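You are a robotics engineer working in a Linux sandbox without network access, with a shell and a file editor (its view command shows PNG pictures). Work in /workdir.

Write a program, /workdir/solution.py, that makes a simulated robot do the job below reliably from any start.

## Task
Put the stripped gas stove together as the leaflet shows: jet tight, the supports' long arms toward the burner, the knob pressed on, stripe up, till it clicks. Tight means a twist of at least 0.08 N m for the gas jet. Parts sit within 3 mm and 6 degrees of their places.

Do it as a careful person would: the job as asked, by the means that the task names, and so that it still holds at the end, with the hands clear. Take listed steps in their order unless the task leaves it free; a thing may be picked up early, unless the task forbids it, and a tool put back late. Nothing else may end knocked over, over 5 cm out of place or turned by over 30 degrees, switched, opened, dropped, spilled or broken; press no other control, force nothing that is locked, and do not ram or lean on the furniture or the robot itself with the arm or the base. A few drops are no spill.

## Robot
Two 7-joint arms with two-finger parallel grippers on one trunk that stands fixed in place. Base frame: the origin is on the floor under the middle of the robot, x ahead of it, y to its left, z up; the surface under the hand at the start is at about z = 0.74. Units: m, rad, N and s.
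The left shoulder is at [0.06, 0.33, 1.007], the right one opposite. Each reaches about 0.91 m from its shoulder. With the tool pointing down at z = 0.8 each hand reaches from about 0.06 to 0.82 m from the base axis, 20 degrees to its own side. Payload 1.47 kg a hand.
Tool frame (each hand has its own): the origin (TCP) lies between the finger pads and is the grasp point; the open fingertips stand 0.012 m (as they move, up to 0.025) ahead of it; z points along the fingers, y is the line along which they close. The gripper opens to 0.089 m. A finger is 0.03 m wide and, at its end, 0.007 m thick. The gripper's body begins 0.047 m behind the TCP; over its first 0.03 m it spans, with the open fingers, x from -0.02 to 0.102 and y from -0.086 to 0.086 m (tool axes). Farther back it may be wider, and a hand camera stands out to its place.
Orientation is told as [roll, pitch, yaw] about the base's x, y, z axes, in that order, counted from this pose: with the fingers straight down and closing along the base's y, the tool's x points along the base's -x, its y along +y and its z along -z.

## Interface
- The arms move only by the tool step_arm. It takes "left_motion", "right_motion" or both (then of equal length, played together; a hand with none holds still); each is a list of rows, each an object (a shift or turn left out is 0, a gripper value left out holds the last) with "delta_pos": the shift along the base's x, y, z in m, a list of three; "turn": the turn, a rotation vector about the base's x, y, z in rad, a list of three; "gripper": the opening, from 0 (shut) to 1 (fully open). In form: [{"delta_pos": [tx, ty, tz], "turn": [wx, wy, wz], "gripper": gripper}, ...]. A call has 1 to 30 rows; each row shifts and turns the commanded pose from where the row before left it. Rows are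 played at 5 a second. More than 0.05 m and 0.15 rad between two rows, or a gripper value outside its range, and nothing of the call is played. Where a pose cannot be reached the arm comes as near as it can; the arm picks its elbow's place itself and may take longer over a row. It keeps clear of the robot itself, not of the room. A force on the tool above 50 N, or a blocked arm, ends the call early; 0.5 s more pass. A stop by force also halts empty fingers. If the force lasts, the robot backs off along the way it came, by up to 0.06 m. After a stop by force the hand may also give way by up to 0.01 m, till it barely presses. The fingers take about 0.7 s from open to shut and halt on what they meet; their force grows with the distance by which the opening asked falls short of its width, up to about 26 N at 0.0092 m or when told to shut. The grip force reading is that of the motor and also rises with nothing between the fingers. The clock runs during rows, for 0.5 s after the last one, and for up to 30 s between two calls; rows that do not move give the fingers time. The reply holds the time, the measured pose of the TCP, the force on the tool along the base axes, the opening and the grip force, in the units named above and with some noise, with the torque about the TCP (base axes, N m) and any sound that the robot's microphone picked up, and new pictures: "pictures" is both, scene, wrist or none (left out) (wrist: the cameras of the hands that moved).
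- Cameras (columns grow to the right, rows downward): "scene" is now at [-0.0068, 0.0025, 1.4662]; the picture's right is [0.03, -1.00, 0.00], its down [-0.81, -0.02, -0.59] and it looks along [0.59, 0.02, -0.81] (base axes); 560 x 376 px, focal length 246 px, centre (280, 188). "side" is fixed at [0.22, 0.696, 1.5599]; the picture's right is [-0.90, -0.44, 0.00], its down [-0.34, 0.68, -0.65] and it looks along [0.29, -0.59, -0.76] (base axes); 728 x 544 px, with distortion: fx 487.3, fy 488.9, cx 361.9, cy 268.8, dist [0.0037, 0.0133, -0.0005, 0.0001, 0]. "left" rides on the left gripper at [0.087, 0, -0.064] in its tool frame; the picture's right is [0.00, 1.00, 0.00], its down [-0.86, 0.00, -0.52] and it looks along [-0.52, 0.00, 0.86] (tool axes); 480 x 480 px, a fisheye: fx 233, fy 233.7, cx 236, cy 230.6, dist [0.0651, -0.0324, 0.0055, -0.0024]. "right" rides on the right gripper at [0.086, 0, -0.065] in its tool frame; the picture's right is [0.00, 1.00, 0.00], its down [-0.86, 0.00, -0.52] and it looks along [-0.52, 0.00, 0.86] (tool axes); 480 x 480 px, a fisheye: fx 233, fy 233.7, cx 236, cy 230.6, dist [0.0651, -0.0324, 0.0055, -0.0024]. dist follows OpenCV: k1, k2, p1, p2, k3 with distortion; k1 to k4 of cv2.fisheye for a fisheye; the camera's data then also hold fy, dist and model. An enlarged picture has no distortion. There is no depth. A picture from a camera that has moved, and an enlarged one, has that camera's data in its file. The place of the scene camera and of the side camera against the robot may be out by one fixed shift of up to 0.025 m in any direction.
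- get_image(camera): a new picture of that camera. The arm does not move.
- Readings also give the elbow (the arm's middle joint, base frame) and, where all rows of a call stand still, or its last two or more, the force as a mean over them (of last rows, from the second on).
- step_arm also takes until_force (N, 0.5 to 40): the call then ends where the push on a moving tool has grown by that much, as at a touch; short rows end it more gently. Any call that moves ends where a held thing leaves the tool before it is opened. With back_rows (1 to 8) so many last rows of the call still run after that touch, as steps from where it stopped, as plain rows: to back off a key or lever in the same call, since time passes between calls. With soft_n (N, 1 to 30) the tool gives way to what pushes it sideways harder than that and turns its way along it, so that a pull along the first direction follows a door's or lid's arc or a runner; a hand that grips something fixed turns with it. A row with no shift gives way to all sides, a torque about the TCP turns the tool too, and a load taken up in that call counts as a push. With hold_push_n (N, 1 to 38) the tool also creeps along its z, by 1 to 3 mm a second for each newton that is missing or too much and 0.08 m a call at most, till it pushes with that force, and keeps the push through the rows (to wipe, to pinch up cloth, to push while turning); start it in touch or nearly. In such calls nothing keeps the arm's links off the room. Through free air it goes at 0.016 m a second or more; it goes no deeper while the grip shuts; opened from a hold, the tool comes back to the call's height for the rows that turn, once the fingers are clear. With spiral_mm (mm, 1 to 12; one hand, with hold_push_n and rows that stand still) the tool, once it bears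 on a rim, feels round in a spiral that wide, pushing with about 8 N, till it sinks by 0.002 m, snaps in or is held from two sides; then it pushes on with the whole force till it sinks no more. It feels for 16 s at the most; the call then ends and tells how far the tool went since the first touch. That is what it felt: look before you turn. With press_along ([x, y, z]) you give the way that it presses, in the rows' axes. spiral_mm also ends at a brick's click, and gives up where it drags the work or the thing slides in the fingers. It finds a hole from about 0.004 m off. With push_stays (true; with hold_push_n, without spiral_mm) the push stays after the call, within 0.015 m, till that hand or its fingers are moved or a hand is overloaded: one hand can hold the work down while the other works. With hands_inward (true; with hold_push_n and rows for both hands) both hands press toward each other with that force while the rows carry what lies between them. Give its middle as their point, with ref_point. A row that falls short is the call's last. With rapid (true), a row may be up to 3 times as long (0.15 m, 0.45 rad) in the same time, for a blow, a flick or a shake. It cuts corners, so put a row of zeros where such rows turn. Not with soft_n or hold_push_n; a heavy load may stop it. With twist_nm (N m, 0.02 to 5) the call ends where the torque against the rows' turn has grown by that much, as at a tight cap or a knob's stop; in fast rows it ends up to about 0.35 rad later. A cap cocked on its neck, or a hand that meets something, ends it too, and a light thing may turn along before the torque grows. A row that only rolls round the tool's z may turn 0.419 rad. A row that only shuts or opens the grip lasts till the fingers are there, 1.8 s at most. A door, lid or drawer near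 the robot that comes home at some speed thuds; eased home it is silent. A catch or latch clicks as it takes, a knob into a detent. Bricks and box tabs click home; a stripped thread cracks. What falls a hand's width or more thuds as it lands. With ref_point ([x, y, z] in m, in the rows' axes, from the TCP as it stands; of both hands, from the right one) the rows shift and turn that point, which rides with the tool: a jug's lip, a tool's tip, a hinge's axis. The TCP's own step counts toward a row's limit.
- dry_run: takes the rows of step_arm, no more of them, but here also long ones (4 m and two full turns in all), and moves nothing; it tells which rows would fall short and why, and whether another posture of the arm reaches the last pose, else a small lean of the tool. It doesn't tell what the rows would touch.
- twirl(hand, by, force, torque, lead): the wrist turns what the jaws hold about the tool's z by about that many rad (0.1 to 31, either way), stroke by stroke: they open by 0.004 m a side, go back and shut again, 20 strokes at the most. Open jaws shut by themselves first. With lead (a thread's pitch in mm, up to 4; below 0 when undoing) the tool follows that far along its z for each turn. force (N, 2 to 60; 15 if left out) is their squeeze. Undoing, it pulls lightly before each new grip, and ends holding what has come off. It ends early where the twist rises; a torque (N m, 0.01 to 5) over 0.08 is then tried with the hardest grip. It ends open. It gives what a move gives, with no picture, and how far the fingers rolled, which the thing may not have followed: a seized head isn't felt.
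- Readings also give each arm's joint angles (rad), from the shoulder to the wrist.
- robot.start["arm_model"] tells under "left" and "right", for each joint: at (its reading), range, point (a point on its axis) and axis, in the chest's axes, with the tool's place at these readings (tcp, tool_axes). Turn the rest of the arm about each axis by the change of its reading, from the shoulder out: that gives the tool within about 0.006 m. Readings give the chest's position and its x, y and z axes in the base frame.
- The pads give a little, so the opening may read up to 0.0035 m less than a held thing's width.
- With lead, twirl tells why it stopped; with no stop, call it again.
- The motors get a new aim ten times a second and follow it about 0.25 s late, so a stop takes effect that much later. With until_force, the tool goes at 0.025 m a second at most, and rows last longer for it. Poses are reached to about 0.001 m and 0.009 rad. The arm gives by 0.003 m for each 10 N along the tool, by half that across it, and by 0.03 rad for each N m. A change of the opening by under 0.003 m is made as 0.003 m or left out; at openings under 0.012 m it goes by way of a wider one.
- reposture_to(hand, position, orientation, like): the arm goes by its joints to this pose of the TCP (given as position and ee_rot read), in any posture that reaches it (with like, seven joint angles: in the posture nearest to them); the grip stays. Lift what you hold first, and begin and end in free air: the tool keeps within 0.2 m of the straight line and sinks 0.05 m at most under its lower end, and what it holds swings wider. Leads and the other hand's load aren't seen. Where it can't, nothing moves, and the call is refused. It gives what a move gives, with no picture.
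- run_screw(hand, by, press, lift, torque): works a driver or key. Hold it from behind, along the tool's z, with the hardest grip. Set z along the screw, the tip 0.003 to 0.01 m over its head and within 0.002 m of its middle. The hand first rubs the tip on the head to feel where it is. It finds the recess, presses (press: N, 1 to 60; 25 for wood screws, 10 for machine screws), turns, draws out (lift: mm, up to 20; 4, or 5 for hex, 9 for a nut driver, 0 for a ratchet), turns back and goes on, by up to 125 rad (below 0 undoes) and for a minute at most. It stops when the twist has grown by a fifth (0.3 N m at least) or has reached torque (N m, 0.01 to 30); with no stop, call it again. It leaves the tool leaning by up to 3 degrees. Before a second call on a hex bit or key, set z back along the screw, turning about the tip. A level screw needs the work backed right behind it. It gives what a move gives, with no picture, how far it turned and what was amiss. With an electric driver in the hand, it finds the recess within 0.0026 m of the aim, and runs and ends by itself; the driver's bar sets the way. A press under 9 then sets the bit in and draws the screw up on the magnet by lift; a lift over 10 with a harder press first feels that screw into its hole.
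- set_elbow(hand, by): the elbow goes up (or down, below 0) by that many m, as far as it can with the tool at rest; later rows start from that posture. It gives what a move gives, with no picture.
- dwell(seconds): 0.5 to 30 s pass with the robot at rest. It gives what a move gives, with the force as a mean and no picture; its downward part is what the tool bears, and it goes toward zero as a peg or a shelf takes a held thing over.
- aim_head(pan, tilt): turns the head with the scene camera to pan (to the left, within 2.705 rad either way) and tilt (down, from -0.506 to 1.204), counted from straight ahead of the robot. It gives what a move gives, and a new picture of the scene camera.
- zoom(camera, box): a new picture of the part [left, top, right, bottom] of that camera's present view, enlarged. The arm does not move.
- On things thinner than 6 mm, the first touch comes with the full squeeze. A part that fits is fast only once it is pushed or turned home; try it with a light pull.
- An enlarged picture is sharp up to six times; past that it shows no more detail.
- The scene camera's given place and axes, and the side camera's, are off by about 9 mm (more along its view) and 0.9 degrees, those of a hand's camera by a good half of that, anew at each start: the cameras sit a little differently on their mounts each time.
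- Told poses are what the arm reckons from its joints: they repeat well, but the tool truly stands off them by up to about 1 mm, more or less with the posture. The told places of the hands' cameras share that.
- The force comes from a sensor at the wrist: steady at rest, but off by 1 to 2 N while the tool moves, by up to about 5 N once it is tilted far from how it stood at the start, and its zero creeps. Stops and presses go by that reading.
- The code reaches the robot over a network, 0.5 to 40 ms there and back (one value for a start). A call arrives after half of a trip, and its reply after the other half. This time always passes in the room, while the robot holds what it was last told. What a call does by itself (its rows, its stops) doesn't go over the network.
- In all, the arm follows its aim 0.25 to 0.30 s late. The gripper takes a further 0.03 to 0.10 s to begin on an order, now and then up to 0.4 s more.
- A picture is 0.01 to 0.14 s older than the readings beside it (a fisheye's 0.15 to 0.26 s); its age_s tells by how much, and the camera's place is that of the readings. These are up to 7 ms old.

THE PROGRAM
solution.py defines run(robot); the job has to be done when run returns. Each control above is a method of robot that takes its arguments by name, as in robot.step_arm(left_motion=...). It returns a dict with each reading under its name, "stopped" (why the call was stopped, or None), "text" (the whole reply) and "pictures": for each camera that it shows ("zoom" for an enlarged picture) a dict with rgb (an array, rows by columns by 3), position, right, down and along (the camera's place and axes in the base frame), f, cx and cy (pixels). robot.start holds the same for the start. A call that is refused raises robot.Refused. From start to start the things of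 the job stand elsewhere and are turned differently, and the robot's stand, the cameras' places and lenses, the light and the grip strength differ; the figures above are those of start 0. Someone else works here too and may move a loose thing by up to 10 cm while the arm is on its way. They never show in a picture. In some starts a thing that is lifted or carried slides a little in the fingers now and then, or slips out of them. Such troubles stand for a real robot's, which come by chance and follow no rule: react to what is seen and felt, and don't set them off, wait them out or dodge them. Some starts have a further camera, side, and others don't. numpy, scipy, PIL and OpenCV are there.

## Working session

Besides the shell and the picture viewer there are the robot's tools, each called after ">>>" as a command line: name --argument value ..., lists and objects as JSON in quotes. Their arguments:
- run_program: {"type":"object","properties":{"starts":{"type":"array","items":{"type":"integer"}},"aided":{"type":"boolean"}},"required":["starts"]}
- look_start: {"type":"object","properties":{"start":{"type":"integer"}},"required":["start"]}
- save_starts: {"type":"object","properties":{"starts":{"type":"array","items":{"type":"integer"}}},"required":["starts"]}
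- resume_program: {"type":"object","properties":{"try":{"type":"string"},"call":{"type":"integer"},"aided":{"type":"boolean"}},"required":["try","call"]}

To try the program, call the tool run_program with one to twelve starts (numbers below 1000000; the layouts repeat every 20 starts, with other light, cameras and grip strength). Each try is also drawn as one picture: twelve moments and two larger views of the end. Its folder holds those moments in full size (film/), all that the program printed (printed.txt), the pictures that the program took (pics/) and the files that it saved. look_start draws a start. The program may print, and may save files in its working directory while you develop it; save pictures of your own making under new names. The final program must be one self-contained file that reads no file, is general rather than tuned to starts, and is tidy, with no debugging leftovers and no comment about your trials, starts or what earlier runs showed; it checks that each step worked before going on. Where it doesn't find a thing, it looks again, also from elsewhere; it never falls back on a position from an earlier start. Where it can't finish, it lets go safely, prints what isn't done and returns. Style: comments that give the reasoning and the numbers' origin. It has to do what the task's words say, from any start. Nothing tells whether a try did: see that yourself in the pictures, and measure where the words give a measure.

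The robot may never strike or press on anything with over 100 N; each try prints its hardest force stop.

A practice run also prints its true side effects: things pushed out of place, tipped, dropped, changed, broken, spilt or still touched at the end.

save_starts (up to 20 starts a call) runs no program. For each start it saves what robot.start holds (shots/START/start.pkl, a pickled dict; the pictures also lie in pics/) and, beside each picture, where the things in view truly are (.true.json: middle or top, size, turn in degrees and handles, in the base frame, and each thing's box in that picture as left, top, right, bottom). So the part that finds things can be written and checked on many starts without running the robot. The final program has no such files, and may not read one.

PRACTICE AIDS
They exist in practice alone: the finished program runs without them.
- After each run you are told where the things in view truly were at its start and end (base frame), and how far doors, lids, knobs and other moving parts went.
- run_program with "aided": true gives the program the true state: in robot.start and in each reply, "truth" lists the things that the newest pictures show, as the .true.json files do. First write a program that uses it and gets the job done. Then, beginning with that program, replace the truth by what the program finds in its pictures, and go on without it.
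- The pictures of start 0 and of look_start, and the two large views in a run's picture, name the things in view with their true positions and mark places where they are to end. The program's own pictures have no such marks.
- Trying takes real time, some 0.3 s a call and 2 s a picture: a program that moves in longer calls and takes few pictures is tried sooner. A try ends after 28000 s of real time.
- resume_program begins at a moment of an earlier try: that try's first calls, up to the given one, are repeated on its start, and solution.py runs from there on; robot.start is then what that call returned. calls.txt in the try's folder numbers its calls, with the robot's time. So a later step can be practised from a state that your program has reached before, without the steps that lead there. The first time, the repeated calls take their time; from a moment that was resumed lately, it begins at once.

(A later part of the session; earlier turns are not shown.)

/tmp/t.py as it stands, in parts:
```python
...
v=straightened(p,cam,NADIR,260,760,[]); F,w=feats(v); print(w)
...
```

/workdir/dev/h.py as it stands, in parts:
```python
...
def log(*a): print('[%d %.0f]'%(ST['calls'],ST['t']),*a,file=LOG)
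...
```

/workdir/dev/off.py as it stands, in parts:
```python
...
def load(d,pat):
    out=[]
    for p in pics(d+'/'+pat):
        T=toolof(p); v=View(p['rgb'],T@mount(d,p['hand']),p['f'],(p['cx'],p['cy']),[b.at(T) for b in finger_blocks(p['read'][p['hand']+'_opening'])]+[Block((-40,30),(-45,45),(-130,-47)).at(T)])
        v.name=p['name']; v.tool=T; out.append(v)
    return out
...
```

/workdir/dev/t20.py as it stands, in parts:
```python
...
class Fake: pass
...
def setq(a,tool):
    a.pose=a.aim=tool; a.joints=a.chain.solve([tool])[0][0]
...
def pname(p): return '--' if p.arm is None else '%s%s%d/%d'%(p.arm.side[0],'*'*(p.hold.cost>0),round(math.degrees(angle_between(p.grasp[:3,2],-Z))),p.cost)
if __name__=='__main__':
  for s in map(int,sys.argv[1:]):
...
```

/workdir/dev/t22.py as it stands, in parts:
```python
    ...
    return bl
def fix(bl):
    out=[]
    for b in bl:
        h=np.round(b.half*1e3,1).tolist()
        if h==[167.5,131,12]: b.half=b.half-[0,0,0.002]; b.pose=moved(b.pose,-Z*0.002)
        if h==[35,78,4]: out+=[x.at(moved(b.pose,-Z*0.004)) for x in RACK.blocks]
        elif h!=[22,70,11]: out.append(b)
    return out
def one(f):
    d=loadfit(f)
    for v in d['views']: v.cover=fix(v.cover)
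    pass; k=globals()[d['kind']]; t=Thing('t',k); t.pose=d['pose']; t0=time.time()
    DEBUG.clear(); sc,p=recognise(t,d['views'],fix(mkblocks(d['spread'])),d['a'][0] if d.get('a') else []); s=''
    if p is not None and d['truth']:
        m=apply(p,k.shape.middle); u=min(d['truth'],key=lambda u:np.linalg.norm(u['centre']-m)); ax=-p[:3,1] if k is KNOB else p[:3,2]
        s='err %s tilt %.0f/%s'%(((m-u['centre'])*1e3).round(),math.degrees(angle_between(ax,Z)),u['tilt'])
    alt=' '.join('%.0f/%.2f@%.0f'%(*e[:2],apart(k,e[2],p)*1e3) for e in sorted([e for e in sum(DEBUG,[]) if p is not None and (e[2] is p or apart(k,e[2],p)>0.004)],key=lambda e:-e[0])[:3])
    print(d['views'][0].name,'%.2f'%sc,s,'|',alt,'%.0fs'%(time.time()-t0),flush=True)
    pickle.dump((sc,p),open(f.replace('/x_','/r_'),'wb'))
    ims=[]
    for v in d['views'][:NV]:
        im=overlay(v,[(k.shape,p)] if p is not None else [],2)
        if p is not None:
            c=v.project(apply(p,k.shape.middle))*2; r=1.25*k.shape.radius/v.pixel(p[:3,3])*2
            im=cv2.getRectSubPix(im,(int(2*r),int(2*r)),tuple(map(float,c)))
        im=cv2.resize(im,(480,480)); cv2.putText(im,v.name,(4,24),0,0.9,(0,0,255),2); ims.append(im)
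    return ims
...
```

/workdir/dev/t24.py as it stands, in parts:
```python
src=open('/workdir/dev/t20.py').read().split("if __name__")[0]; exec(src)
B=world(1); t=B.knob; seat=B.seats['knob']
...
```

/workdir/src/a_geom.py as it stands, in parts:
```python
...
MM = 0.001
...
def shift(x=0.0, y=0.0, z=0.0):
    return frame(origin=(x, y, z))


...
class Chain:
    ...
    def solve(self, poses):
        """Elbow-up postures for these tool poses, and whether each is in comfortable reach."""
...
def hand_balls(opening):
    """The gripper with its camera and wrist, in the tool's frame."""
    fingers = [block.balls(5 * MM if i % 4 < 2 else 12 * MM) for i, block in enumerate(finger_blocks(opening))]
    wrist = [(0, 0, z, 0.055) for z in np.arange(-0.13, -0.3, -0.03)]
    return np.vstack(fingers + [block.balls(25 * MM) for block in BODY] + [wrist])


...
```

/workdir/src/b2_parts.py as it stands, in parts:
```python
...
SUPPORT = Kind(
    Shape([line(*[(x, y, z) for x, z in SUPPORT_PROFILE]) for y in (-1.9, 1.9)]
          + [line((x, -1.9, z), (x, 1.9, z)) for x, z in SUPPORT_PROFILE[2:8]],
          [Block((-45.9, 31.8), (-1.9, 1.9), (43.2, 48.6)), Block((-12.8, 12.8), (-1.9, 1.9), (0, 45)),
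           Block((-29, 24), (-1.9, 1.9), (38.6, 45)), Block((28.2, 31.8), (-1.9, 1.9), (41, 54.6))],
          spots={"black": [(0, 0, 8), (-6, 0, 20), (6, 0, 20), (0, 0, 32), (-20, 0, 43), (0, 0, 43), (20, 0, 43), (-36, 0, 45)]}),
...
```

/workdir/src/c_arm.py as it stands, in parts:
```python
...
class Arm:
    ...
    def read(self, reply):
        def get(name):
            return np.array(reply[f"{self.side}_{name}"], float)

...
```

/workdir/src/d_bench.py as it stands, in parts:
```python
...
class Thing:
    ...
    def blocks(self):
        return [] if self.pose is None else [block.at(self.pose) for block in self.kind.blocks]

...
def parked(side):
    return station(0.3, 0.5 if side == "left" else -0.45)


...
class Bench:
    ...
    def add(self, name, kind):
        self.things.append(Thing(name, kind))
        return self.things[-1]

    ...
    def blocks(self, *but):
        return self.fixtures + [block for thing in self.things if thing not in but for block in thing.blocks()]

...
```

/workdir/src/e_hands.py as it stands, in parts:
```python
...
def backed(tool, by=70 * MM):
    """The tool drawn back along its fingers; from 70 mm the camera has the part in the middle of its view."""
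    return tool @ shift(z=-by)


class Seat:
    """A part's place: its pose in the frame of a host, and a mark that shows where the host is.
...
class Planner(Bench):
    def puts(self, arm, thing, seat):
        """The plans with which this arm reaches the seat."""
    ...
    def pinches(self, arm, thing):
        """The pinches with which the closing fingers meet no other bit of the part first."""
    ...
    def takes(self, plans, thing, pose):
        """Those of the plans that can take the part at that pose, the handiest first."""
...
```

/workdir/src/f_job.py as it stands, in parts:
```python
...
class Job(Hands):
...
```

View /workdir/view/m.png

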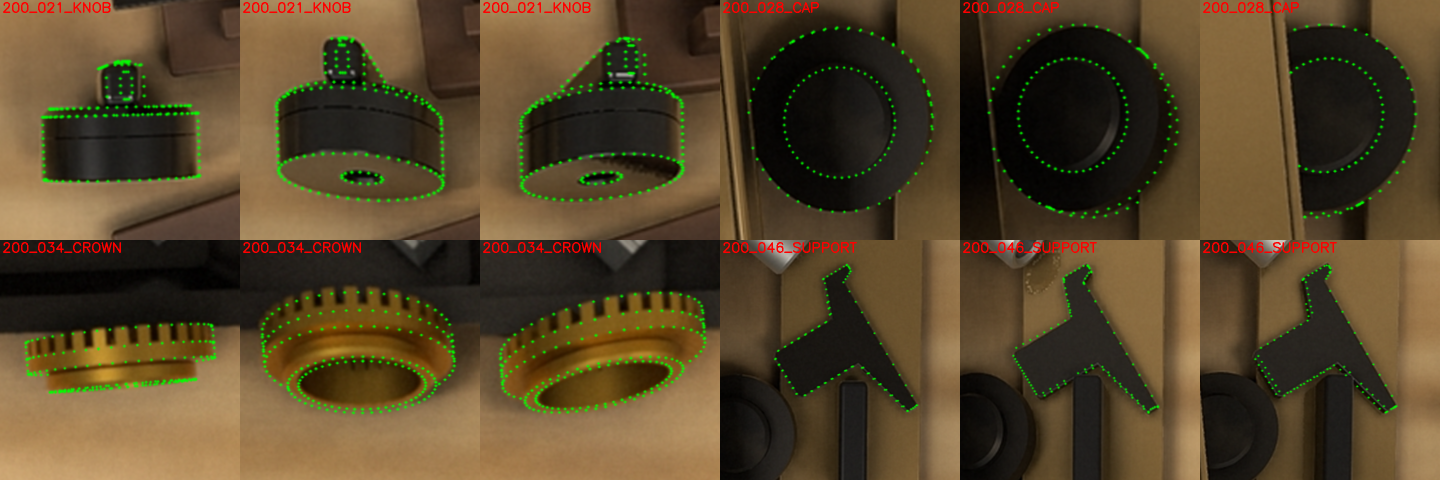

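>>> run_program --starts '[1010,2011,12,13]' --aided true

```text
start 1010: the program ran to its end; ended at 574 s after 326 calls; force stops 0; side effects: none; picture: runs/028_start1010/film.png
truly, at the start (base frame, m): stripped gas stove middle [0.581, 0.09, 0.779], turned -90.0 degrees; spark igniter middle [0.414, 0.346, 0.78], turned -96.0 degrees; drip pan middle [0.687, 0.422, 0.754], turned -85.0 degrees; burner cup middle [0.843, -0.314, 0.766], turned 171.0 degrees; burner crown middle [0.428, 0.48, 0.756], turned -96.0 degrees; burner cap middle [0.501, -0.371, 0.748], turned -145.0 degrees; canister bay cover middle [0.592, -0.145, 0.753], turned -90.0 degrees; pan support middle [0.489, -0.239, 0.775], turned -90.0 degrees; pan support middle [0.529, -0.238, 0.775], turned -90.0 degrees; pan support middle [0.569, -0.238, 0.775], turned -90.0 degrees; pan support middle [0.609, -0.238, 0.775], turned -90.0 degrees; gas jet middle [0.419, 0.395, 0.757], turned -96.0 degrees; gas knob middle [0.402, -0.158, 0.768], turned -83.0 degrees; knob rest middle [0.408, -0.157, 0.746], turned -83.0 degrees; support rack middle [0.55, -0.245, 0.751], turned -90.0 degrees
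truly, at the end (base frame, m): stripped gas stove middle [0.581, 0.091, 0.779], turned -90.0 degrees; spark igniter middle [0.587, 0.07, 0.794], turned -114.0 degrees; drip pan middle [0.588, 0.111, 0.807], turned -90.0 degrees; burner cup middle [0.816, -0.054, 0.761], turned -22.0 degrees; burner crown middle [0.428, 0.48, 0.756], turned -96.0 degrees; burner cap middle [0.501, -0.371, 0.748], turned -145.0 degrees; canister bay cover middle [0.592, -0.145, 0.753], turned -90.0 degrees; pan support middle [0.489, -0.239, 0.775], turned -90.0 degrees; pan support middle [0.529, -0.238, 0.775], turned -90.0 degrees; pan support middle [0.569, -0.238, 0.775], turned -90.0 degrees; pan support middle [0.609, -0.238, 0.775], turned -90.0 degrees; gas jet middle [0.587, 0.112, 0.779], turned 175.0 degrees; gas knob middle [0.402, -0.158, 0.768], turned -83.0 degrees; burner parts board middle [0.422, 0.42, 0.753], turned -96.0 degrees; upper baking plate middle [0.47, -0.707, 0.766], turned -90.0 degrees
Looking again: the jet slipped from the fingers.
Looking again: the cup slipped from the fingers.
Stopped: no hand can bring the cup to its place. Not done: cup, crown, cap, supports, cover, knob.

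start 2011: the program ran to its end; ended at 912 s after 559 calls; force stops 0; side effects: none; picture: runs/028_start2011/film.png
truly, at the start (base frame, m): stripped gas stove middle [0.431, 0.24, 0.779], turned -90.0 degrees; spark igniter middle [0.269, 0.496, 0.78], turned -88.0 degrees; drip pan middle [0.512, 0.561, 0.754], turned 4.0 degrees; burner cup middle [0.548, -0.24, 0.766], turned -116.0 degrees; burner crown middle [0.263, 0.63, 0.756], turned -88.0 degrees; burner cap middle [0.31, -0.212, 0.748], turned -110.0 degrees; canister bay cover middle [0.48, -0.004, 0.753], turned -95.0 degrees; pan support middle [0.455, -0.138, 0.775], turned -83.0 degrees; pan support middle [0.495, -0.133, 0.775], turned -83.0 degrees; pan support middle [0.535, -0.128, 0.775], turned -83.0 degrees; pan support middle [0.574, -0.123, 0.775], turned -83.0 degrees; gas jet middle [0.267, 0.546, 0.757], turned -88.0 degrees; gas knob middle [0.288, -0.076, 0.768], turned -112.0 degrees; support rack middle [0.516, -0.137, 0.751], turned -83.0 degrees; knob rest middle [0.293, -0.078, 0.746], turned -112.0 degrees; leaflet middle [0.758, 0.231, 0.873], turned -91.0 degrees
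truly, at the end (base frame, m): stripped gas stove middle [0.381, 0.243, 0.779], turned -83.0 degrees; spark igniter middle [0.39, 0.224, 0.794], turned 139.0 degrees; drip pan middle [0.384, 0.265, 0.807], turned -83.0 degrees; burner cup middle [0.384, 0.265, 0.795], turned -69.0 degrees; burner crown middle [0.384, 0.266, 0.823], turned -153.0 degrees; burner cap middle [0.384, 0.266, 0.833], turned -56.0 degrees; canister bay cover middle [0.48, -0.004, 0.753], turned -95.0 degrees; pan support middle [0.455, -0.138, 0.775], turned -83.0 degrees; pan support middle [0.495, -0.133, 0.775], turned -83.0 degrees; pan support middle [0.535, -0.128, 0.775], turned -83.0 degrees; pan support middle [0.574, -0.123, 0.775], turned -83.0 degrees; gas jet middle [0.384, 0.265, 0.779], turned -126.0 degrees; gas knob middle [0.288, -0.076, 0.768], turned -112.0 degrees; upper baking plate middle [0.32, -0.557, 0.766], turned -90.0 degrees; burner parts board middle [0.266, 0.571, 0.753], turned -88.0 degrees; heat cover middle [0.492, -0.4, 0.751], turned -90.0 degrees
Looking again: the stove has moved.
Looking again: the igniter slipped from the fingers.
Looking again: the cup has moved.
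Looking again: the crown slipped from the fingers.
Looking again: the cap slipped from the fingers.
Stopped: no hand can bring the cap to its place. Not done: cap, supports, cover, knob.

start 12: the program ran to its end; ended at 1034 s after 666 calls; force stops 0; side effects: none; picture: runs/028_start12/film.png
truly, at the start (base frame, m): stripped gas stove middle [0.513, 0.166, 0.779], turned -180.0 degrees; spark igniter middle [0.421, 0.396, 0.78], turned -83.0 degrees; drip pan middle [0.667, 0.524, 0.754], turned -6.0 degrees; burner cup middle [0.483, -0.173, 0.766], turned -111.0 degrees; burner crown middle [0.404, 0.53, 0.756], turned -83.0 degrees; burner cap middle [0.493, -0.263, 0.748], turned 75.0 degrees; canister bay cover middle [0.542, -0.045, 0.753], turned -90.0 degrees; pan support middle [0.591, -0.146, 0.775], turned -102.0 degrees; pan support middle [0.63, -0.155, 0.775], turned -102.0 degrees; pan support middle [0.669, -0.163, 0.775], turned -102.0 degrees; pan support middle [0.708, -0.172, 0.775], turned -102.0 degrees; gas jet middle [0.415, 0.446, 0.757], turned -83.0 degrees; gas knob middle [0.383, -0.148, 0.768], turned -111.0 degrees; knob rest middle [0.388, -0.15, 0.746], turned -111.0 degrees; support rack middle [0.648, -0.166, 0.751], turned -102.0 degrees
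truly, at the end (base frame, m): stripped gas stove middle [0.513, 0.166, 0.779], turned -180.0 degrees; spark igniter middle [0.493, 0.159, 0.794], turned -111.0 degrees; drip pan middle [0.535, 0.159, 0.807], turned -180.0 degrees; burner cup middle [0.535, 0.159, 0.795], turned -83.0 degrees; burner crown middle [0.534, 0.16, 0.823], turned -134.0 degrees; burner cap middle [0.534, 0.16, 0.833], turned 160.0 degrees; canister bay cover middle [0.381, 0.158, 0.823], turned -180.0 degrees; pan support middle [0.476, 0.218, 0.823], turned 135.0 degrees; pan support middle [0.594, 0.219, 0.823], turned 45.0 degrees; pan support middle [0.476, 0.099, 0.823], turned -135.0 degrees; pan support middle [0.594, 0.1, 0.823], turned -45.0 degrees; gas jet middle [0.534, 0.16, 0.779], turned -51.0 degrees; gas knob middle [0.386, 0.307, 0.781], turned -180.0 degrees; burner parts board middle [0.412, 0.471, 0.753], turned -83.0 degrees; upper baking plate middle [0.42, -0.607, 0.766], turned -90.0 degrees; heat cover middle [0.592, -0.45, 0.751], turned -90.0 degrees
Looking again: the drip pan has moved.
The stove is together.

start 13: the program ran to its end; ended at 982 s after 645 calls; force stops 0; side effects: none; picture: runs/028_start13/film.png
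truly, at the start (base frame, m): stripped gas stove middle [0.531, 0.24, 0.779], turned -90.0 degrees; spark igniter middle [0.382, 0.465, 0.78], turned -90.0 degrees; drip pan middle [0.601, 0.57, 0.754], turned -108.0 degrees; burner cup middle [0.775, -0.024, 0.766], turned 81.0 degrees; burner crown middle [0.382, 0.6, 0.756], turned -90.0 degrees; burner cap middle [0.341, 0.15, 0.748], turned 111.0 degrees; canister bay cover middle [0.564, -0.005, 0.753], turned -86.0 degrees; pan support middle [0.47, -0.142, 0.775], turned -86.0 degrees; pan support middle [0.51, -0.139, 0.775], turned -86.0 degrees; pan support middle [0.55, -0.136, 0.775], turned -86.0 degrees; pan support middle [0.59, -0.133, 0.775], turned -86.0 degrees; gas jet middle [0.382, 0.515, 0.757], turned -90.0 degrees; gas knob middle [0.371, -0.03, 0.768], turned -82.0 degrees; knob rest middle [0.376, -0.029, 0.746], turned -82.0 degrees; support rack middle [0.531, -0.145, 0.751], turned -86.0 degrees; burner parts board middle [0.382, 0.54, 0.753], turned -90.0 degrees
truly, at the end (base frame, m): stripped gas stove middle [0.53, 0.24, 0.779], turned -90.0 degrees; spark igniter middle [0.537, 0.22, 0.794], turned -105.0 degrees; drip pan middle [0.537, 0.262, 0.807], turned -90.0 degrees; burner cup middle [0.537, 0.262, 0.795], turned 126.0 degrees; burner crown middle [0.537, 0.262, 0.823], turned -150.0 degrees; burner cap middle [0.537, 0.263, 0.833], turned -159.0 degrees; canister bay cover middle [0.536, 0.107, 0.823], turned -90.0 degrees; pan support middle [0.597, 0.321, 0.823], turned 45.0 degrees; pan support middle [0.478, 0.322, 0.823], turned 135.0 degrees; pan support middle [0.478, 0.203, 0.823], turned -135.0 degrees; pan support middle [0.596, 0.203, 0.823], turned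 -45.0 degrees; gas jet middle [0.536, 0.261, 0.779], turned 136.0 degrees; gas knob middle [0.388, 0.114, 0.781], turned -90.0 degrees; burner parts board middle [0.382, 0.54, 0.753], turned -90.0 degrees; upper baking plate middle [0.42, -0.557, 0.766], turned -90.0 degrees; heat cover middle [0.592, -0.4, 0.751], turned -90.0 degrees
The stove is together.
```

```bash
cd /workdir; for d in runs/028*; do echo $d; ls -l --time-style=+%T $d/start.pkl $d/log.txt | awk '{print $6,$7}'; done
```

```text
runs/028_start1010
18:23:06 runs/028_start1010/log.txt
18:13:18 runs/028_start1010/start.pkl
runs/028_start12
18:32:41 runs/028_start12/log.txt
18:13:14 runs/028_start12/start.pkl
runs/028_start13
18:30:37 runs/028_start13/log.txt
18:13:17 runs/028_start13/start.pkl
runs/028_start2011
18:28:41 runs/028_start2011/log.txt
18:13:17 runs/028_start2011/start.pkl
```

```bash
cd /workdir && cat > dev/tr.sh <<'E'
#!/bin/bash
# lines around the troubles
cut -c1-${W:-190} $1/log.txt | grep -v "travel\|reposture\|     now\|press False\|step_arm\|vantage\|twirl\|  lean" | grep -A${2:-14} "DROP\|TROUBLE"
E
chmod +x dev/tr.sh; dev/tr.sh runs/028_start1010 18; dev/tr.sh runs/028_start2011 16; grep "now burner c" runs/028_start1010/log.txt | tail -3;  grep "now burner cap" runs/028_start2011/log.txt | tail -1
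```

```text
[105 115] DROP jet (420.3 395.5 800.5 | -0.0 -0.0 -0.8)
[107 117] !!! TROUBLE Lost('the jet slipped from the fingers') [('left', array([420.3, 395.9, 828.9]), 0.0), ('right', array([ 300.2, -450.4, 1080.3]), 0.0888)]
[109 119]   grip 12.0 -> 11.9 F [ 0.1 -0.3  0.3]
[120 127]  fit 026_STOVE 0.85 (587.3 111.2 739.1 | 0.0 0.0 -90.1) d [-0.03 -0.25 -0.9 ] T [0.581, 0.09, 0.779] y-90.0 t0 z0.74
[135 148]  examine 027_JET 0.85 (419.8 395.5 747.6 | 0.9 1.4 9.9) 12s [([0.42, 0.396, 0.757], 0)]
[135 148] found jet (419.8 395.5 747.6 | 0.9 1.4 9.9) 0.9354838709677419
[135 148] ===== jet
[140 166]  fit 028_STOVE 0.83 (587.2 112.1 739.5 | -0.0 0.1 -89.9) d [ 0.41 -0.24  0.44] T [0.581, 0.09, 0.779] y-90.0 t0 z0.74
[141 168]   grip 28.0 -> 28.1 F [-0.2 -0.2  0.2]
[149 178]  fit 029_JET 0.93 (420.6 396.9 748.8 | 0.0 -0.2 6.7) d [ 0.1  -0.58 -0.81] T [0.42, 0.396, 0.757] y-73.0 t0 z0.748
[153 184]   grip 0.0 -> 15.9 F [-0.5 -0.1  0.5]
[161 202]   press True (4,) short [ 0.1  -0.08 10.14] F [-0.6 -0.4  0.7] M [ 0.   -0.04 -0.01]
[161 202]   seated jet (-0.0 0.2 5.1 | 0.1 0.2 -15.3)
[162 203]   grip 28.0 -> 28.1 F [-0.5 -0.2  0.6]
[171 349]   grip 28.0 -> 28.1 F [-0.4 -0.2  0.3]
[173 351]   result jet (-0.3 0.1 0.4 | 0.3 -0.2 52.0)
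[173 351] ===== igniter
[178 355]  fit 030_STOVE 0.82 (587.0 112.2 739.6 | -0.0 0.0 -89.9) d [-0.23  0.07  0.06] T [0.581, 0.091, 0.779] y-90.0 t0 z0.74
[179 357]   grip 26.0 -> 24.8 F [-0.5 -0.1  0.4]
[187 364]  fit 031_IGNITER 0.76 (414.2 345.8 748.3 | -0.0 0.0 2.2) d [ 0.48 -0.2   0.34] T [0.414, 0.346, 0.78] y-96.0 t0 z0.748
--
[281 496] DROP cup (753.0 -70.8 845.8 | 0.1 1.1 41.8)
[283 498] !!! TROUBLE Lost('the cup slipped from the fingers') [('left', array([ 300. ,  499.8, 1080.2]), 0.0629), ('right', array([749.4, -74.7, 904.3]), 0.0)]
[286 502]   grip 12.0 -> 11.9 F [0.6 0.4 0. ]
[300 519]  fit 043_PAN 0.86 (587.9 111.2 793.3 | 0.0 -0.0 -90.2) d [0.06 0.06 0.01] T [0.588, 0.111, 0.807] y-90.0 t0 z0.793
[317 545]  examine 044_CUP 0.53 (811.0 -77.5 754.6 | -50.7 -63.4 -98.8) 17s [([0.816, -0.054, 0.761], 70)]
[317 545] found cup (811.0 -77.5 754.6 | -50.7 -63.4 -98.8) 0.8457142857142858
[317 545] ===== cup
[317 545]   relay None
[326 574] END stripped gas stove[0.581, 0.091, 0.779] y-90.0 t0 z[0.74, 0.818]
[326 574] END spark igniter[0.587, 0.07, 0.794] y-114.0 t0 z[0.762, 0.827]
[326 574] END drip pan[0.588, 0.111, 0.807] y-90.0 t0 z[0.793, 0.82]
[326 574] END burner cup[0.816, -0.054, 0.761] y-22.0 t70 z[0.717, 0.806]
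[326 574] END burner crown[0.428, 0.48, 0.756] y-96.0 t0 z[0.748, 0.764]
[326 574] END burner cap[0.501, -0.371, 0.748] y-145.0 t0 z[0.74, 0.757]
[326 574] END canister bay cover[0.592, -0.145, 0.753] y-90.0 t0 z[0.74, 0.766]
[326 574] END pan support[0.489, -0.239, 0.775] y-90.0 t0 z[0.748, 0.803]
[326 574] END pan support[0.529, -0.238, 0.775] y-90.0 t0 z[0.748, 0.803]
[326 574] END pan support[0.569, -0.238, 0.775] y-90.0 t0 z[0.748, 0.803]
[326 574] END pan support[0.609, -0.238, 0.775] y-90.0 t0 z[0.748, 0.803]
[326 574] END gas jet[0.587, 0.112, 0.779] y175.0 t0 z[0.77, 0.788]
[97 110] !!! TROUBLE Lost('the stove has moved') [('left', array([437.1, 260.5, 829.9]), 0.0888), ('right', array([ 299.8, -450.1, 1079.8]), 0.0888)]
[108 120]  fit 021_STOVE 0.16 (430.5 257.1 740.1 | -0.0 -0.0 -92.1) d [-1.94  1.46  0.08] T [0.381, 0.243, 0.779] y-83.0 t0 z0.74
[110 120]  fit 022_STOVE 0.91 (384.6 264.2 739.7 | -0.0 0.0 -83.0) d [-0.19  0.03 -0.31] T [0.381, 0.243, 0.779] y-83.0 t0 z0.74
[123 138]  examine 023_JET 0.92 (267.0 545.2 747.5 | -0.2 -0.4 -159.9) 10s [([0.267, 0.546, 0.757], 0)]
[123 138] found jet (267.0 545.2 747.5 | -0.2 -0.4 -159.9) 0.941030125870065
[123 138] ===== jet
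[129 158]  fit 024_STOVE 0.88 (384.4 264.8 740.1 | 0.0 0.0 -82.9) d [-0.22 -0.05  0.43] T [0.381, 0.243, 0.779] y-83.0 t0 z0.74
[130 160]   grip 28.0 -> 27.5 F [ 0.3  0.3 -0.3]
[139 169]  fit 025_JET 0.93 (266.7 545.8 747.5 | -0.3 -0.1 -161.9) d [ 0.31 -0.08  0.66] T [0.267, 0.546, 0.757] y-88.0 t0 z0.748
[143 175]   grip 0.0 -> 15.7 F [0.2 0.1 0. ]
[152 193]   press True (4,) short [ 0.17 -0.19  8.75] F [ 0.   0.3 -0.1] M [-0.01  0.08  0.01]
[152 193]   seated jet (0.2 0.1 3.7 | -0.1 -0.1 -120.0)
[153 194]   grip 28.0 -> 28.1 F [ 0.2  0.2 -0.3]
[162 313]   grip 28.0 -> 28.1 F [-0.2  0.  -0.2]
[164 315]   result jet (-0.4 -0.1 1.8 | 0.1 -0.1 -57.4)
[164 315] ===== igniter
[169 320]  fit 026_STOVE 0.83 (384.2 264.8 740.0 | -0.0 0.0 -82.9) d [ 0.17  0.07 -0.14] T [0.381, 0.243, 0.779] y-83.0 t0 z0.74
--
[187 343] DROP igniter (387.8 285.9 847.4 | -0.0 0.4 -55.4)
[189 346] !!! TROUBLE Lost('the igniter slipped from the fingers') [('left', array([388.1, 286. , 902.3]), 0.0), ('right', array([ 299.6, -450.1, 1079.7]), 0.0888)]
[191 348]   grip 12.0 -> 11.9 F [ 0.1  0.3 -0.8]
[202 356]  fit 029_STOVE 0.86 (384.3 264.3 739.5 | -0.0 0.0 -83.1) d [ 0.1  -0.22 -0.49] T [0.381, 0.243, 0.779] y-83.0 t0 z0.74
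[217 375]  examine 030_IGNITER 0.81 (387.1 285.7 762.2 | -1.1 0.2 -49.8) 10s [([0.388, 0.287, 0.794], 0)]
[217 375] found igniter (387.1 285.7 762.2 | -1.1 0.2 -49.8) 0.5548651474083878
[217 375] ===== igniter
[222 391]  fit 031_STOVE 0.88 (384.5 265.0 739.6 | -0.0 0.0 -82.9) d [0.14 0.06 0.15] T [0.381, 0.243, 0.779] y-83.0 t0 z0.74
[223 392]   grip 26.0 -> 25.9 F [ 0.3  0.1 -0.5]
[231 400]  fit 032_IGNITER 0.90 (388.2 287.0 762.4 | -0.0 0.0 -49.8) d [ 0.46  0.66 -0.44] T [0.388, 0.287, 0.794] y-143.0 t0 z0.762
[235 406]   grip 0.0 -> 11.9 F [-0.1  0.3 -0.6]
[244 427]   press True (4,) short [ 0.67 -0.24  5.77] F [0.  0.2 0.1] M [0.02 0.03 0.01]
[244 427]   seated igniter (0.6 0.6 0.8 | 0.1 -0.3 -45.0)
[245 428]   grip 26.0 -> 25.7 F [ 0.  -0.1 -0.5]
[254 435]  fit 033_IGNITER 0.81 (389.5 223.7 761.4 | -0.1 -0.0 -127.9) d [-0.05 -0.12 -0.26] T [0.39, 0.224, 0.794] y139.0 t0 z0.762
[254 435]  fit 034_IGNITER 0.80 (389.5 223.6 761.4 | -0.1 -0.1 -127.9) d [-0.01 -0.04 -0.03] T [0.39, 0.224, 0.794] y139.0 t0 z0.762
[254 435]   result igniter (0.6 -0.1 -0.3 | 0.0 -0.0 -45.0)
[254 435] ===== drip pan
--
[352 582] !!! TROUBLE Lost('the cup has moved') [('left', array([383.8, 263.8, 869.2]), 0.0629), ('right', array([ 300. , -450. , 1079.9]), 0.068)]
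[354 584]   grip 74.9 -> 74.8 F [ 0.3  0.2 -0.7]
[365 593]  fit 046_PAN 0.88 (384.3 264.7 792.8 | -0.0 0.0 -82.9) d [-0.53  0.15  1.31] T [0.384, 0.265, 0.807] y-83.0 t0 z0.793
[378 608]  examine 047_CROWN 0.74 (263.5 630.4 748.2 | 0.8 -1.0 53.7) 15s [([0.263, 0.63, 0.756], 0)]
[378 608] found crown (263.5 630.4 748.2 | 0.8 -1.0 53.7) 0.6371753703451305
[378 608] ===== crown
[383 633]  fit 048_CUP 0.57 (384.4 265.3 769.2 | 0.0 0.0 50.4) d [0.09 0.17 0.18] T [0.384, 0.264, 0.796] y-70.0 t0 z0.77
[384 634]   grip 70.0 -> 69.9 F [ 0.3  0.3 -0.5]
[393 644]  fit 049_CROWN 0.69 (263.6 630.6 748.1 | -0.1 -0.1 53.1) d [ 0.1 -0.5  0.5] T [0.263, 0.63, 0.756] y-88.0 t0 z0.748
[397 651]   grip 0.0 -> 57.5 F [ 0.2  0.4 -0.4]
[400 656] DROP crown (295.5 601.7 845.0 | -0.3 0.0 46.7)
[402 659] !!! TROUBLE Lost('the crown slipped from the fingers') [('left', array([295.6, 602. , 872.6]), 0.0), ('right', array([ 300. , -450. , 1079.9]), 0.068)]
[404 661]   grip 12.0 -> 11.9 F [-0.4  0.2 -0.5]
[415 670]  fit 050_PAN 0.90 (384.0 264.7 793.5 | -0.0 0.0 -82.9) d [-0.31  0.02  0.54] T [0.384, 0.265, 0.807] y-83.0 t0 z0.793
[428 686]  examine 051_CROWN 0.74 (296.0 602.1 748.4 | 2.1 0.1 -8.3) 20s [([0.296, 0.602, 0.756], 0)]
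[428 686] found crown (296.0 602.1 748.4 | 2.1 0.1 -8.3) 0.6371753703451305
[428 686] ===== crown
[433 714]  fit 052_CUP 0.87 (384.4 264.8 770.1 | 0.0 0.0 54.9) d [-0.1  -0.36  0.36] T [0.384, 0.264, 0.796] y-70.0 t0 z0.77
[434 715]   grip 70.0 -> 69.9 F [ 0.4  0.1 -0.6]
[443 725]  fit 053_CROWN 0.70 (296.2 601.7 748.3 | -0.2 -0.3 -9.4) d [ 0.18 -0.42 -0.14] T [0.296, 0.602, 0.756] y-97.0 t0 z0.748
[447 732]   grip 0.0 -> 56.4 F [ 0.4  0.  -0.4]
[456 750]   press True (4,) short [ 0.04 -0.04  5.64] F [ 0.3 -0.3 -0.1] M [0.05 0.   0.01]
[456 750]   seated crown (0.1 0.0 0.6 | 0.3 0.1 -120.1)
[457 751]   grip 70.0 -> 69.9 F [ 0.3  0.  -0.4]
[466 758]  fit 054_CROWN 0.73 (384.4 265.1 815.2 | -0.0 0.0 -66.0) d [ 0.01 -0.22  0.61] T [0.384, 0.265, 0.823] y-154.0 t0 z0.815
[466 758]  fit 055_CROWN 0.73 (384.3 265.0 815.3 | -0.3 0.3 -66.5) d [-0.1  -0.09  0.14] T [0.384, 0.265, 0.823] y-154.0 t0 z0.815
[466 758]   result crown (0.2 0.2 0.6 | 0.0 0.0 -120.9)
[466 758] ===== cap
--
[490 791] DROP cap (384.7 264.9 852.9 | -0.2 0.1 55.4)
[492 793] !!! TROUBLE Lost('the cap slipped from the fingers') [('left', array([384.6, 265. , 881.5]), 0.0), ('right', array([ 300. , -450. , 1079.9]), 0.068)]
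[494 795]   grip 12.0 -> 11.9 F [ 0.2  0.1 -0.7]
[505 805]  fit 059_PAN 0.91 (383.8 264.8 793.8 | -0.0 0.0 -82.9) d [-0.25  0.25  0.02] T [0.384, 0.265, 0.807] y-83.0 t0 z0.793
[520 824]  examine 060_CAP 0.34 (334.3 337.0 839.9 | -58.2 -57.5 -63.0) 12s [([0.384, 0.266, 0.833], 0)]
[535 852]  examine 061_CAP 0.18 (330.7 174.8 783.2 | 101.3 -66.8 55.4) 12s [([0.384, 0.266, 0.833], 0)]
[550 885]  examine 062_CAP 0.58 (307.9 183.7 786.0 | -5.2 -101.8 15.6) 15s [([0.384, 0.266, 0.833], 0)]
[550 885] found cap (307.9 183.7 786.0 | -5.2 -101.8 15.6) 0.8411972071254468
[550 885] ===== cap
[550 885]   relay None
[559 912] END stripped gas stove[0.381, 0.243, 0.779] y-83.0 t0 z[0.74, 0.818]
[559 912] END spark igniter[0.39, 0.224, 0.794] y139.0 t0 z[0.762, 0.827]
[559 912] END drip pan[0.384, 0.265, 0.807] y-83.0 t0 z[0.793, 0.82]
[559 912] END burner cup[0.384, 0.265, 0.795] y-69.0 t0 z[0.77, 0.821]
[559 912] END burner crown[0.384, 0.266, 0.823] y-153.0 t0 z[0.815, 0.831]
[559 912] END burner cap[0.384, 0.266, 0.833] y-56.0 t0 z[0.825, 0.842]
[559 912] END canister bay cover[0.48, -0.004, 0.753] y-95.0 t0 z[0.74, 0.766]
[559 912] END pan support[0.455, -0.138, 0.775] y-83.0 t0 z[0.748, 0.803]
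[290 503]      now burner cup[0.816, -0.054, 0.761] y-22.0 t70 z[0.717, 0.806]
[290 503]      now burner crown[0.428, 0.48, 0.756] y-96.0 t0 z[0.748, 0.764]
[290 503]      now burner cap[0.501, -0.371, 0.748] y-145.0 t0 z[0.74, 0.757]
[499 797]      now burner cap[0.384, 0.266, 0.833] y-56.0 t0 z[0.825, 0.842]
```

```bash
cd /workdir && sed -i 's/^def fix(bl):/def fix(bl):\n    return bl/' dev/t22.py && sed -i 's/if p is not None:\n            c=/X/' dev/t22.py && cat >> dev/t22.py <<'E'
E
python3 - <<'E'
p='/workdir/dev/t22.py'; s=open(p).read()
s=s.replace("        if p is not None:\n            c=v.project","        if p is not None and not os.environ.get('FULL'):\n            c=v.project")
s=s.replace("sc=0.5)","sc=float(os.environ.get('SC',0.5)))")
open(p,'w').write(s)
E
export OMP_NUM_THREADS=1 && FULL=1 SC=0.9 NV=3 COLS=3 timeout 500 python3 dev/t22.py 'runs/028_start1010/x_044*' 'runs/028_start2011/x_06[02]*'
```

```text
011_060_CAP 0.34 err [-50.  78.   8.] tilt 77/0 | 18/0.35@6 16/0.35@260 14/0.34@0 13s
010_044_CUP 0.53 err [-2.  0.  2.] tilt 70/70 | 138/0.53@0 93/0.46@10 93/0.48@12 16s
011_062_CAP 0.58 err [-83. -83. -48.] tilt 101/0 | 41/0.58@0 8/0.35@100 8/0.40@106 12s
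```

View /workdir/view/m.png

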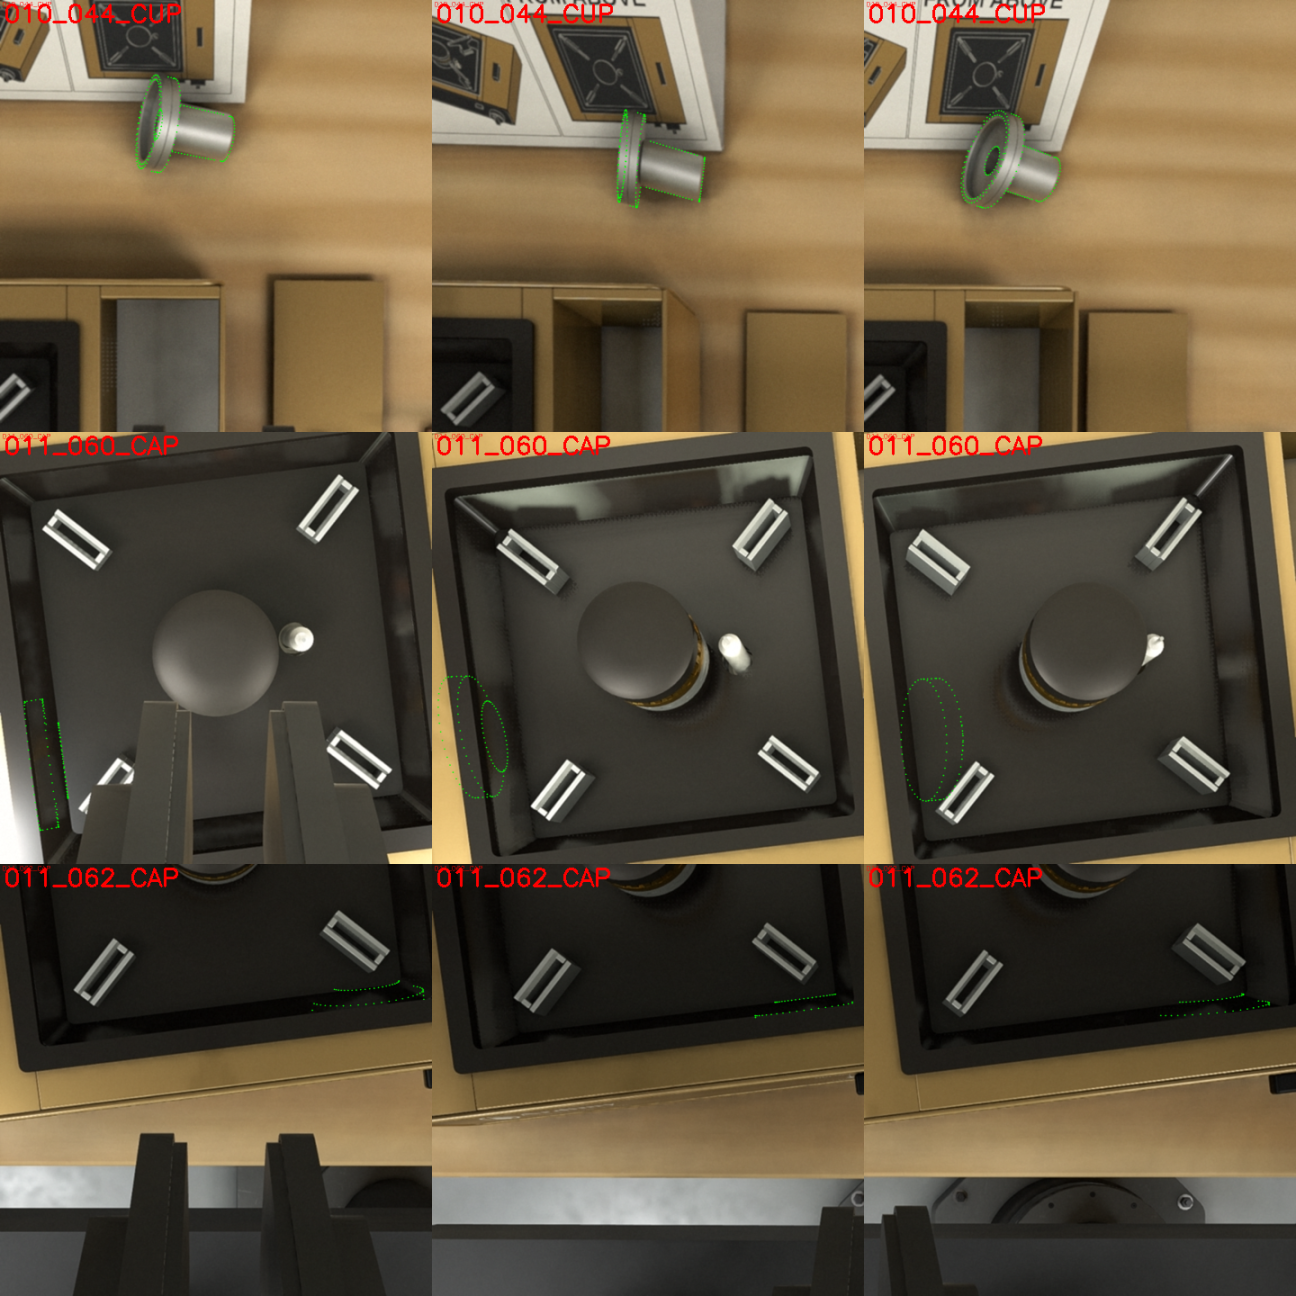

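```bash
cd /workdir && cat > dev/t25.py <<'E'
"offline: planning from a saved state"
import sys
exec(open('/workdir/dev/t20.py').read().split("if __name__")[0])
def restore(d,n):
    r=Fake(); r.start=pickle.load(open(d+'/start.pkl','rb')); B=Job(r)
    for a in B.arms.values(): setq(a,parked(a.side))
    calls,T,M=pickle.load(open(d+'/state_%03d.pkl'%n,'rb'))
    for i,(name,pose,score,fitted,ins,standing) in enumerate(T):
        if i>=len(B.things): B.add(name,SUPPORT)
        t=B.things[i]; t.pose,t.score,t.fitted,t.standing=pose,score,fitted,standing
        if ins: B.supports.append(t)
    for s,a in B.arms.items(): a.mount=M[s]
    st=B.stove
    B.seats={'jet':Seat(st,shift(z=.030),9),'igniter':Seat(st,shift(.041,0,.022),19),'drip pan':Seat(st,shift(z=.053),34),'cup':Seat(st,shift(z=.030),39),'crown':Seat(st,shift(z=.0745),7),'cap':Seat(st,shift(z=.0845),6),
      'cover':Seat(st,shift(.1532,0,.070),8),'knob':Seat(st,shift(.1468,-.1335,.0413),10,out=-Y)}
    return B
def why(B,t,seat):
    for a in B.arms.values():
        P=B.pinches(a,t)
        if not P: print(a.side,'no pinches'); continue
        tools=np.array([t.pose@p.grasp for p in P]); q,ok=a.chain.solve(tools); ok2=a.chain.solve([backed(x) for x in tools])[1]
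        room=np.array([a.room(q[i:i+1],hand_balls(p.hold.opening),B.blocks(t)).min() for i,p in enumerate(P)])
        print(a.side,'pinches',len(P),'reached',ok.sum(),(ok&ok2).sum(),'free',(room>0.3*MM).sum(),'both',(ok&ok2&(room>0.3*MM)).sum(),'takes',len(B.takes(P,t,t.pose)),'puts',len(B.puts(a,t,seat)))
E
cat > /tmp/a.py <<'E'
exec(open('/workdir/dev/t25.py').read())
B=restore('runs/028_start1010',317); why(B,B.cup,B.seats['cup']); print(B.things[1].pose)
a=B.arms['right']; t=B.cup
for p in B.pinches(a,t):
    tool=t.pose@p.grasp; q,ok=a.chain.solve([tool]); r=a.room(q,hand_balls(p.hold.opening),B.blocks(t))[0]
    if tool[0,2]>0.2: print(tool[:3,2],tool[:3,0],ok,q[0],'room %.1f %d'%(r.min()*1e3,r.argmin()),round(p.cost,1))
E
export OMP_NUM_THREADS=1; python3 /tmp/a.py | head -40
```

```text
left pinches 48 reached 0 0 free 0 both 0 takes 0 puts 168
right pinches 48 reached 10 10 free 6 both 0 takes 0 puts 168
[[-0.03  1.   -0.    0.83]
 [-1.   -0.03 -0.    0.12]
 [-0.    0.    1.    0.74]
 [ 0.    0.    0.    1.  ]]
[ 0.26 -0.21 -0.94] [ 0.27  0.95 -0.14] [False] [ 0.43  1.3  -0.05  0.61 -0.28  1.08 -0.79] room -3.9 6 3.3
[ 0.32  0.04 -0.95] [0.19 0.98 0.11] [False] [ 0.36  1.29 -0.    0.66 -0.1   0.88 -0.95] room -4.9 11 1.4
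[ 0.32  0.04 -0.95] [0.19 0.98 0.11] [ True] [ 0.34  1.22 -0.    0.79 -0.1   0.82 -0.96] room -4.4 11 3.6
[ 0.36  0.29 -0.89] [0.1  0.93 0.35] [ True] [ 0.31  1.11  0.    1.04  0.32  0.56 -1.33] room -4.4 11 2.7
[ 0.37  0.52 -0.77] [0.01 0.82 0.57] [ True] [ 0.27  1.08  0.    1.12  0.9   0.55 -1.88] room -4.6 11 10.8
[ 0.54 -0.02 -0.84] [-0.25 -0.96 -0.14] [ True] [ 0.37  1.07 -0.    1.15 -0.53  0.45  2.66] room -3.5 6 6.5
[ 0.46 -0.27 -0.85] [-0.38 -0.92  0.09] [ True] [ 0.48  1.22 -0.1   0.81 -0.5   0.86  2.69] room -4.0 6 5.4
[ 0.37  0.52 -0.77] [-0.01 -0.82 -0.57] [ True] [0.27 1.08 0.   1.12 0.9  0.55 1.27] room -4.6 11 10.8
[ 0.36  0.29 -0.89] [-0.1  -0.93 -0.35] [ True] [0.31 1.11 0.   1.03 0.32 0.56 1.81] room -4.4 11 2.7
[ 0.32  0.04 -0.95] [-0.19 -0.98 -0.11] [False] [ 0.36  1.29 -0.    0.66 -0.1   0.88  2.19] room -4.9 11 1.4
[ 0.32  0.04 -0.95] [-0.19 -0.98 -0.11] [ True] [ 0.34  1.22 -0.    0.79 -0.1   0.82  2.18] room -4.4 11 3.6
[ 0.26 -0.21 -0.94] [-0.27 -0.95  0.14] [False] [ 0.43  1.3  -0.05  0.61 -0.28  1.08  2.35] room -3.9 6 3.3
[ 0.46 -0.27 -0.85] [ 0.38  0.92 -0.09] [ True] [ 0.44  1.22 -0.    0.8  -0.61  0.88 -0.42] room -4.0 6 5.4
[ 0.54 -0.02 -0.84] [0.25 0.96 0.14] [ True] [ 0.37  1.07 -0.    1.15 -0.53  0.45 -0.48] room -3.5 6 6.5
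```

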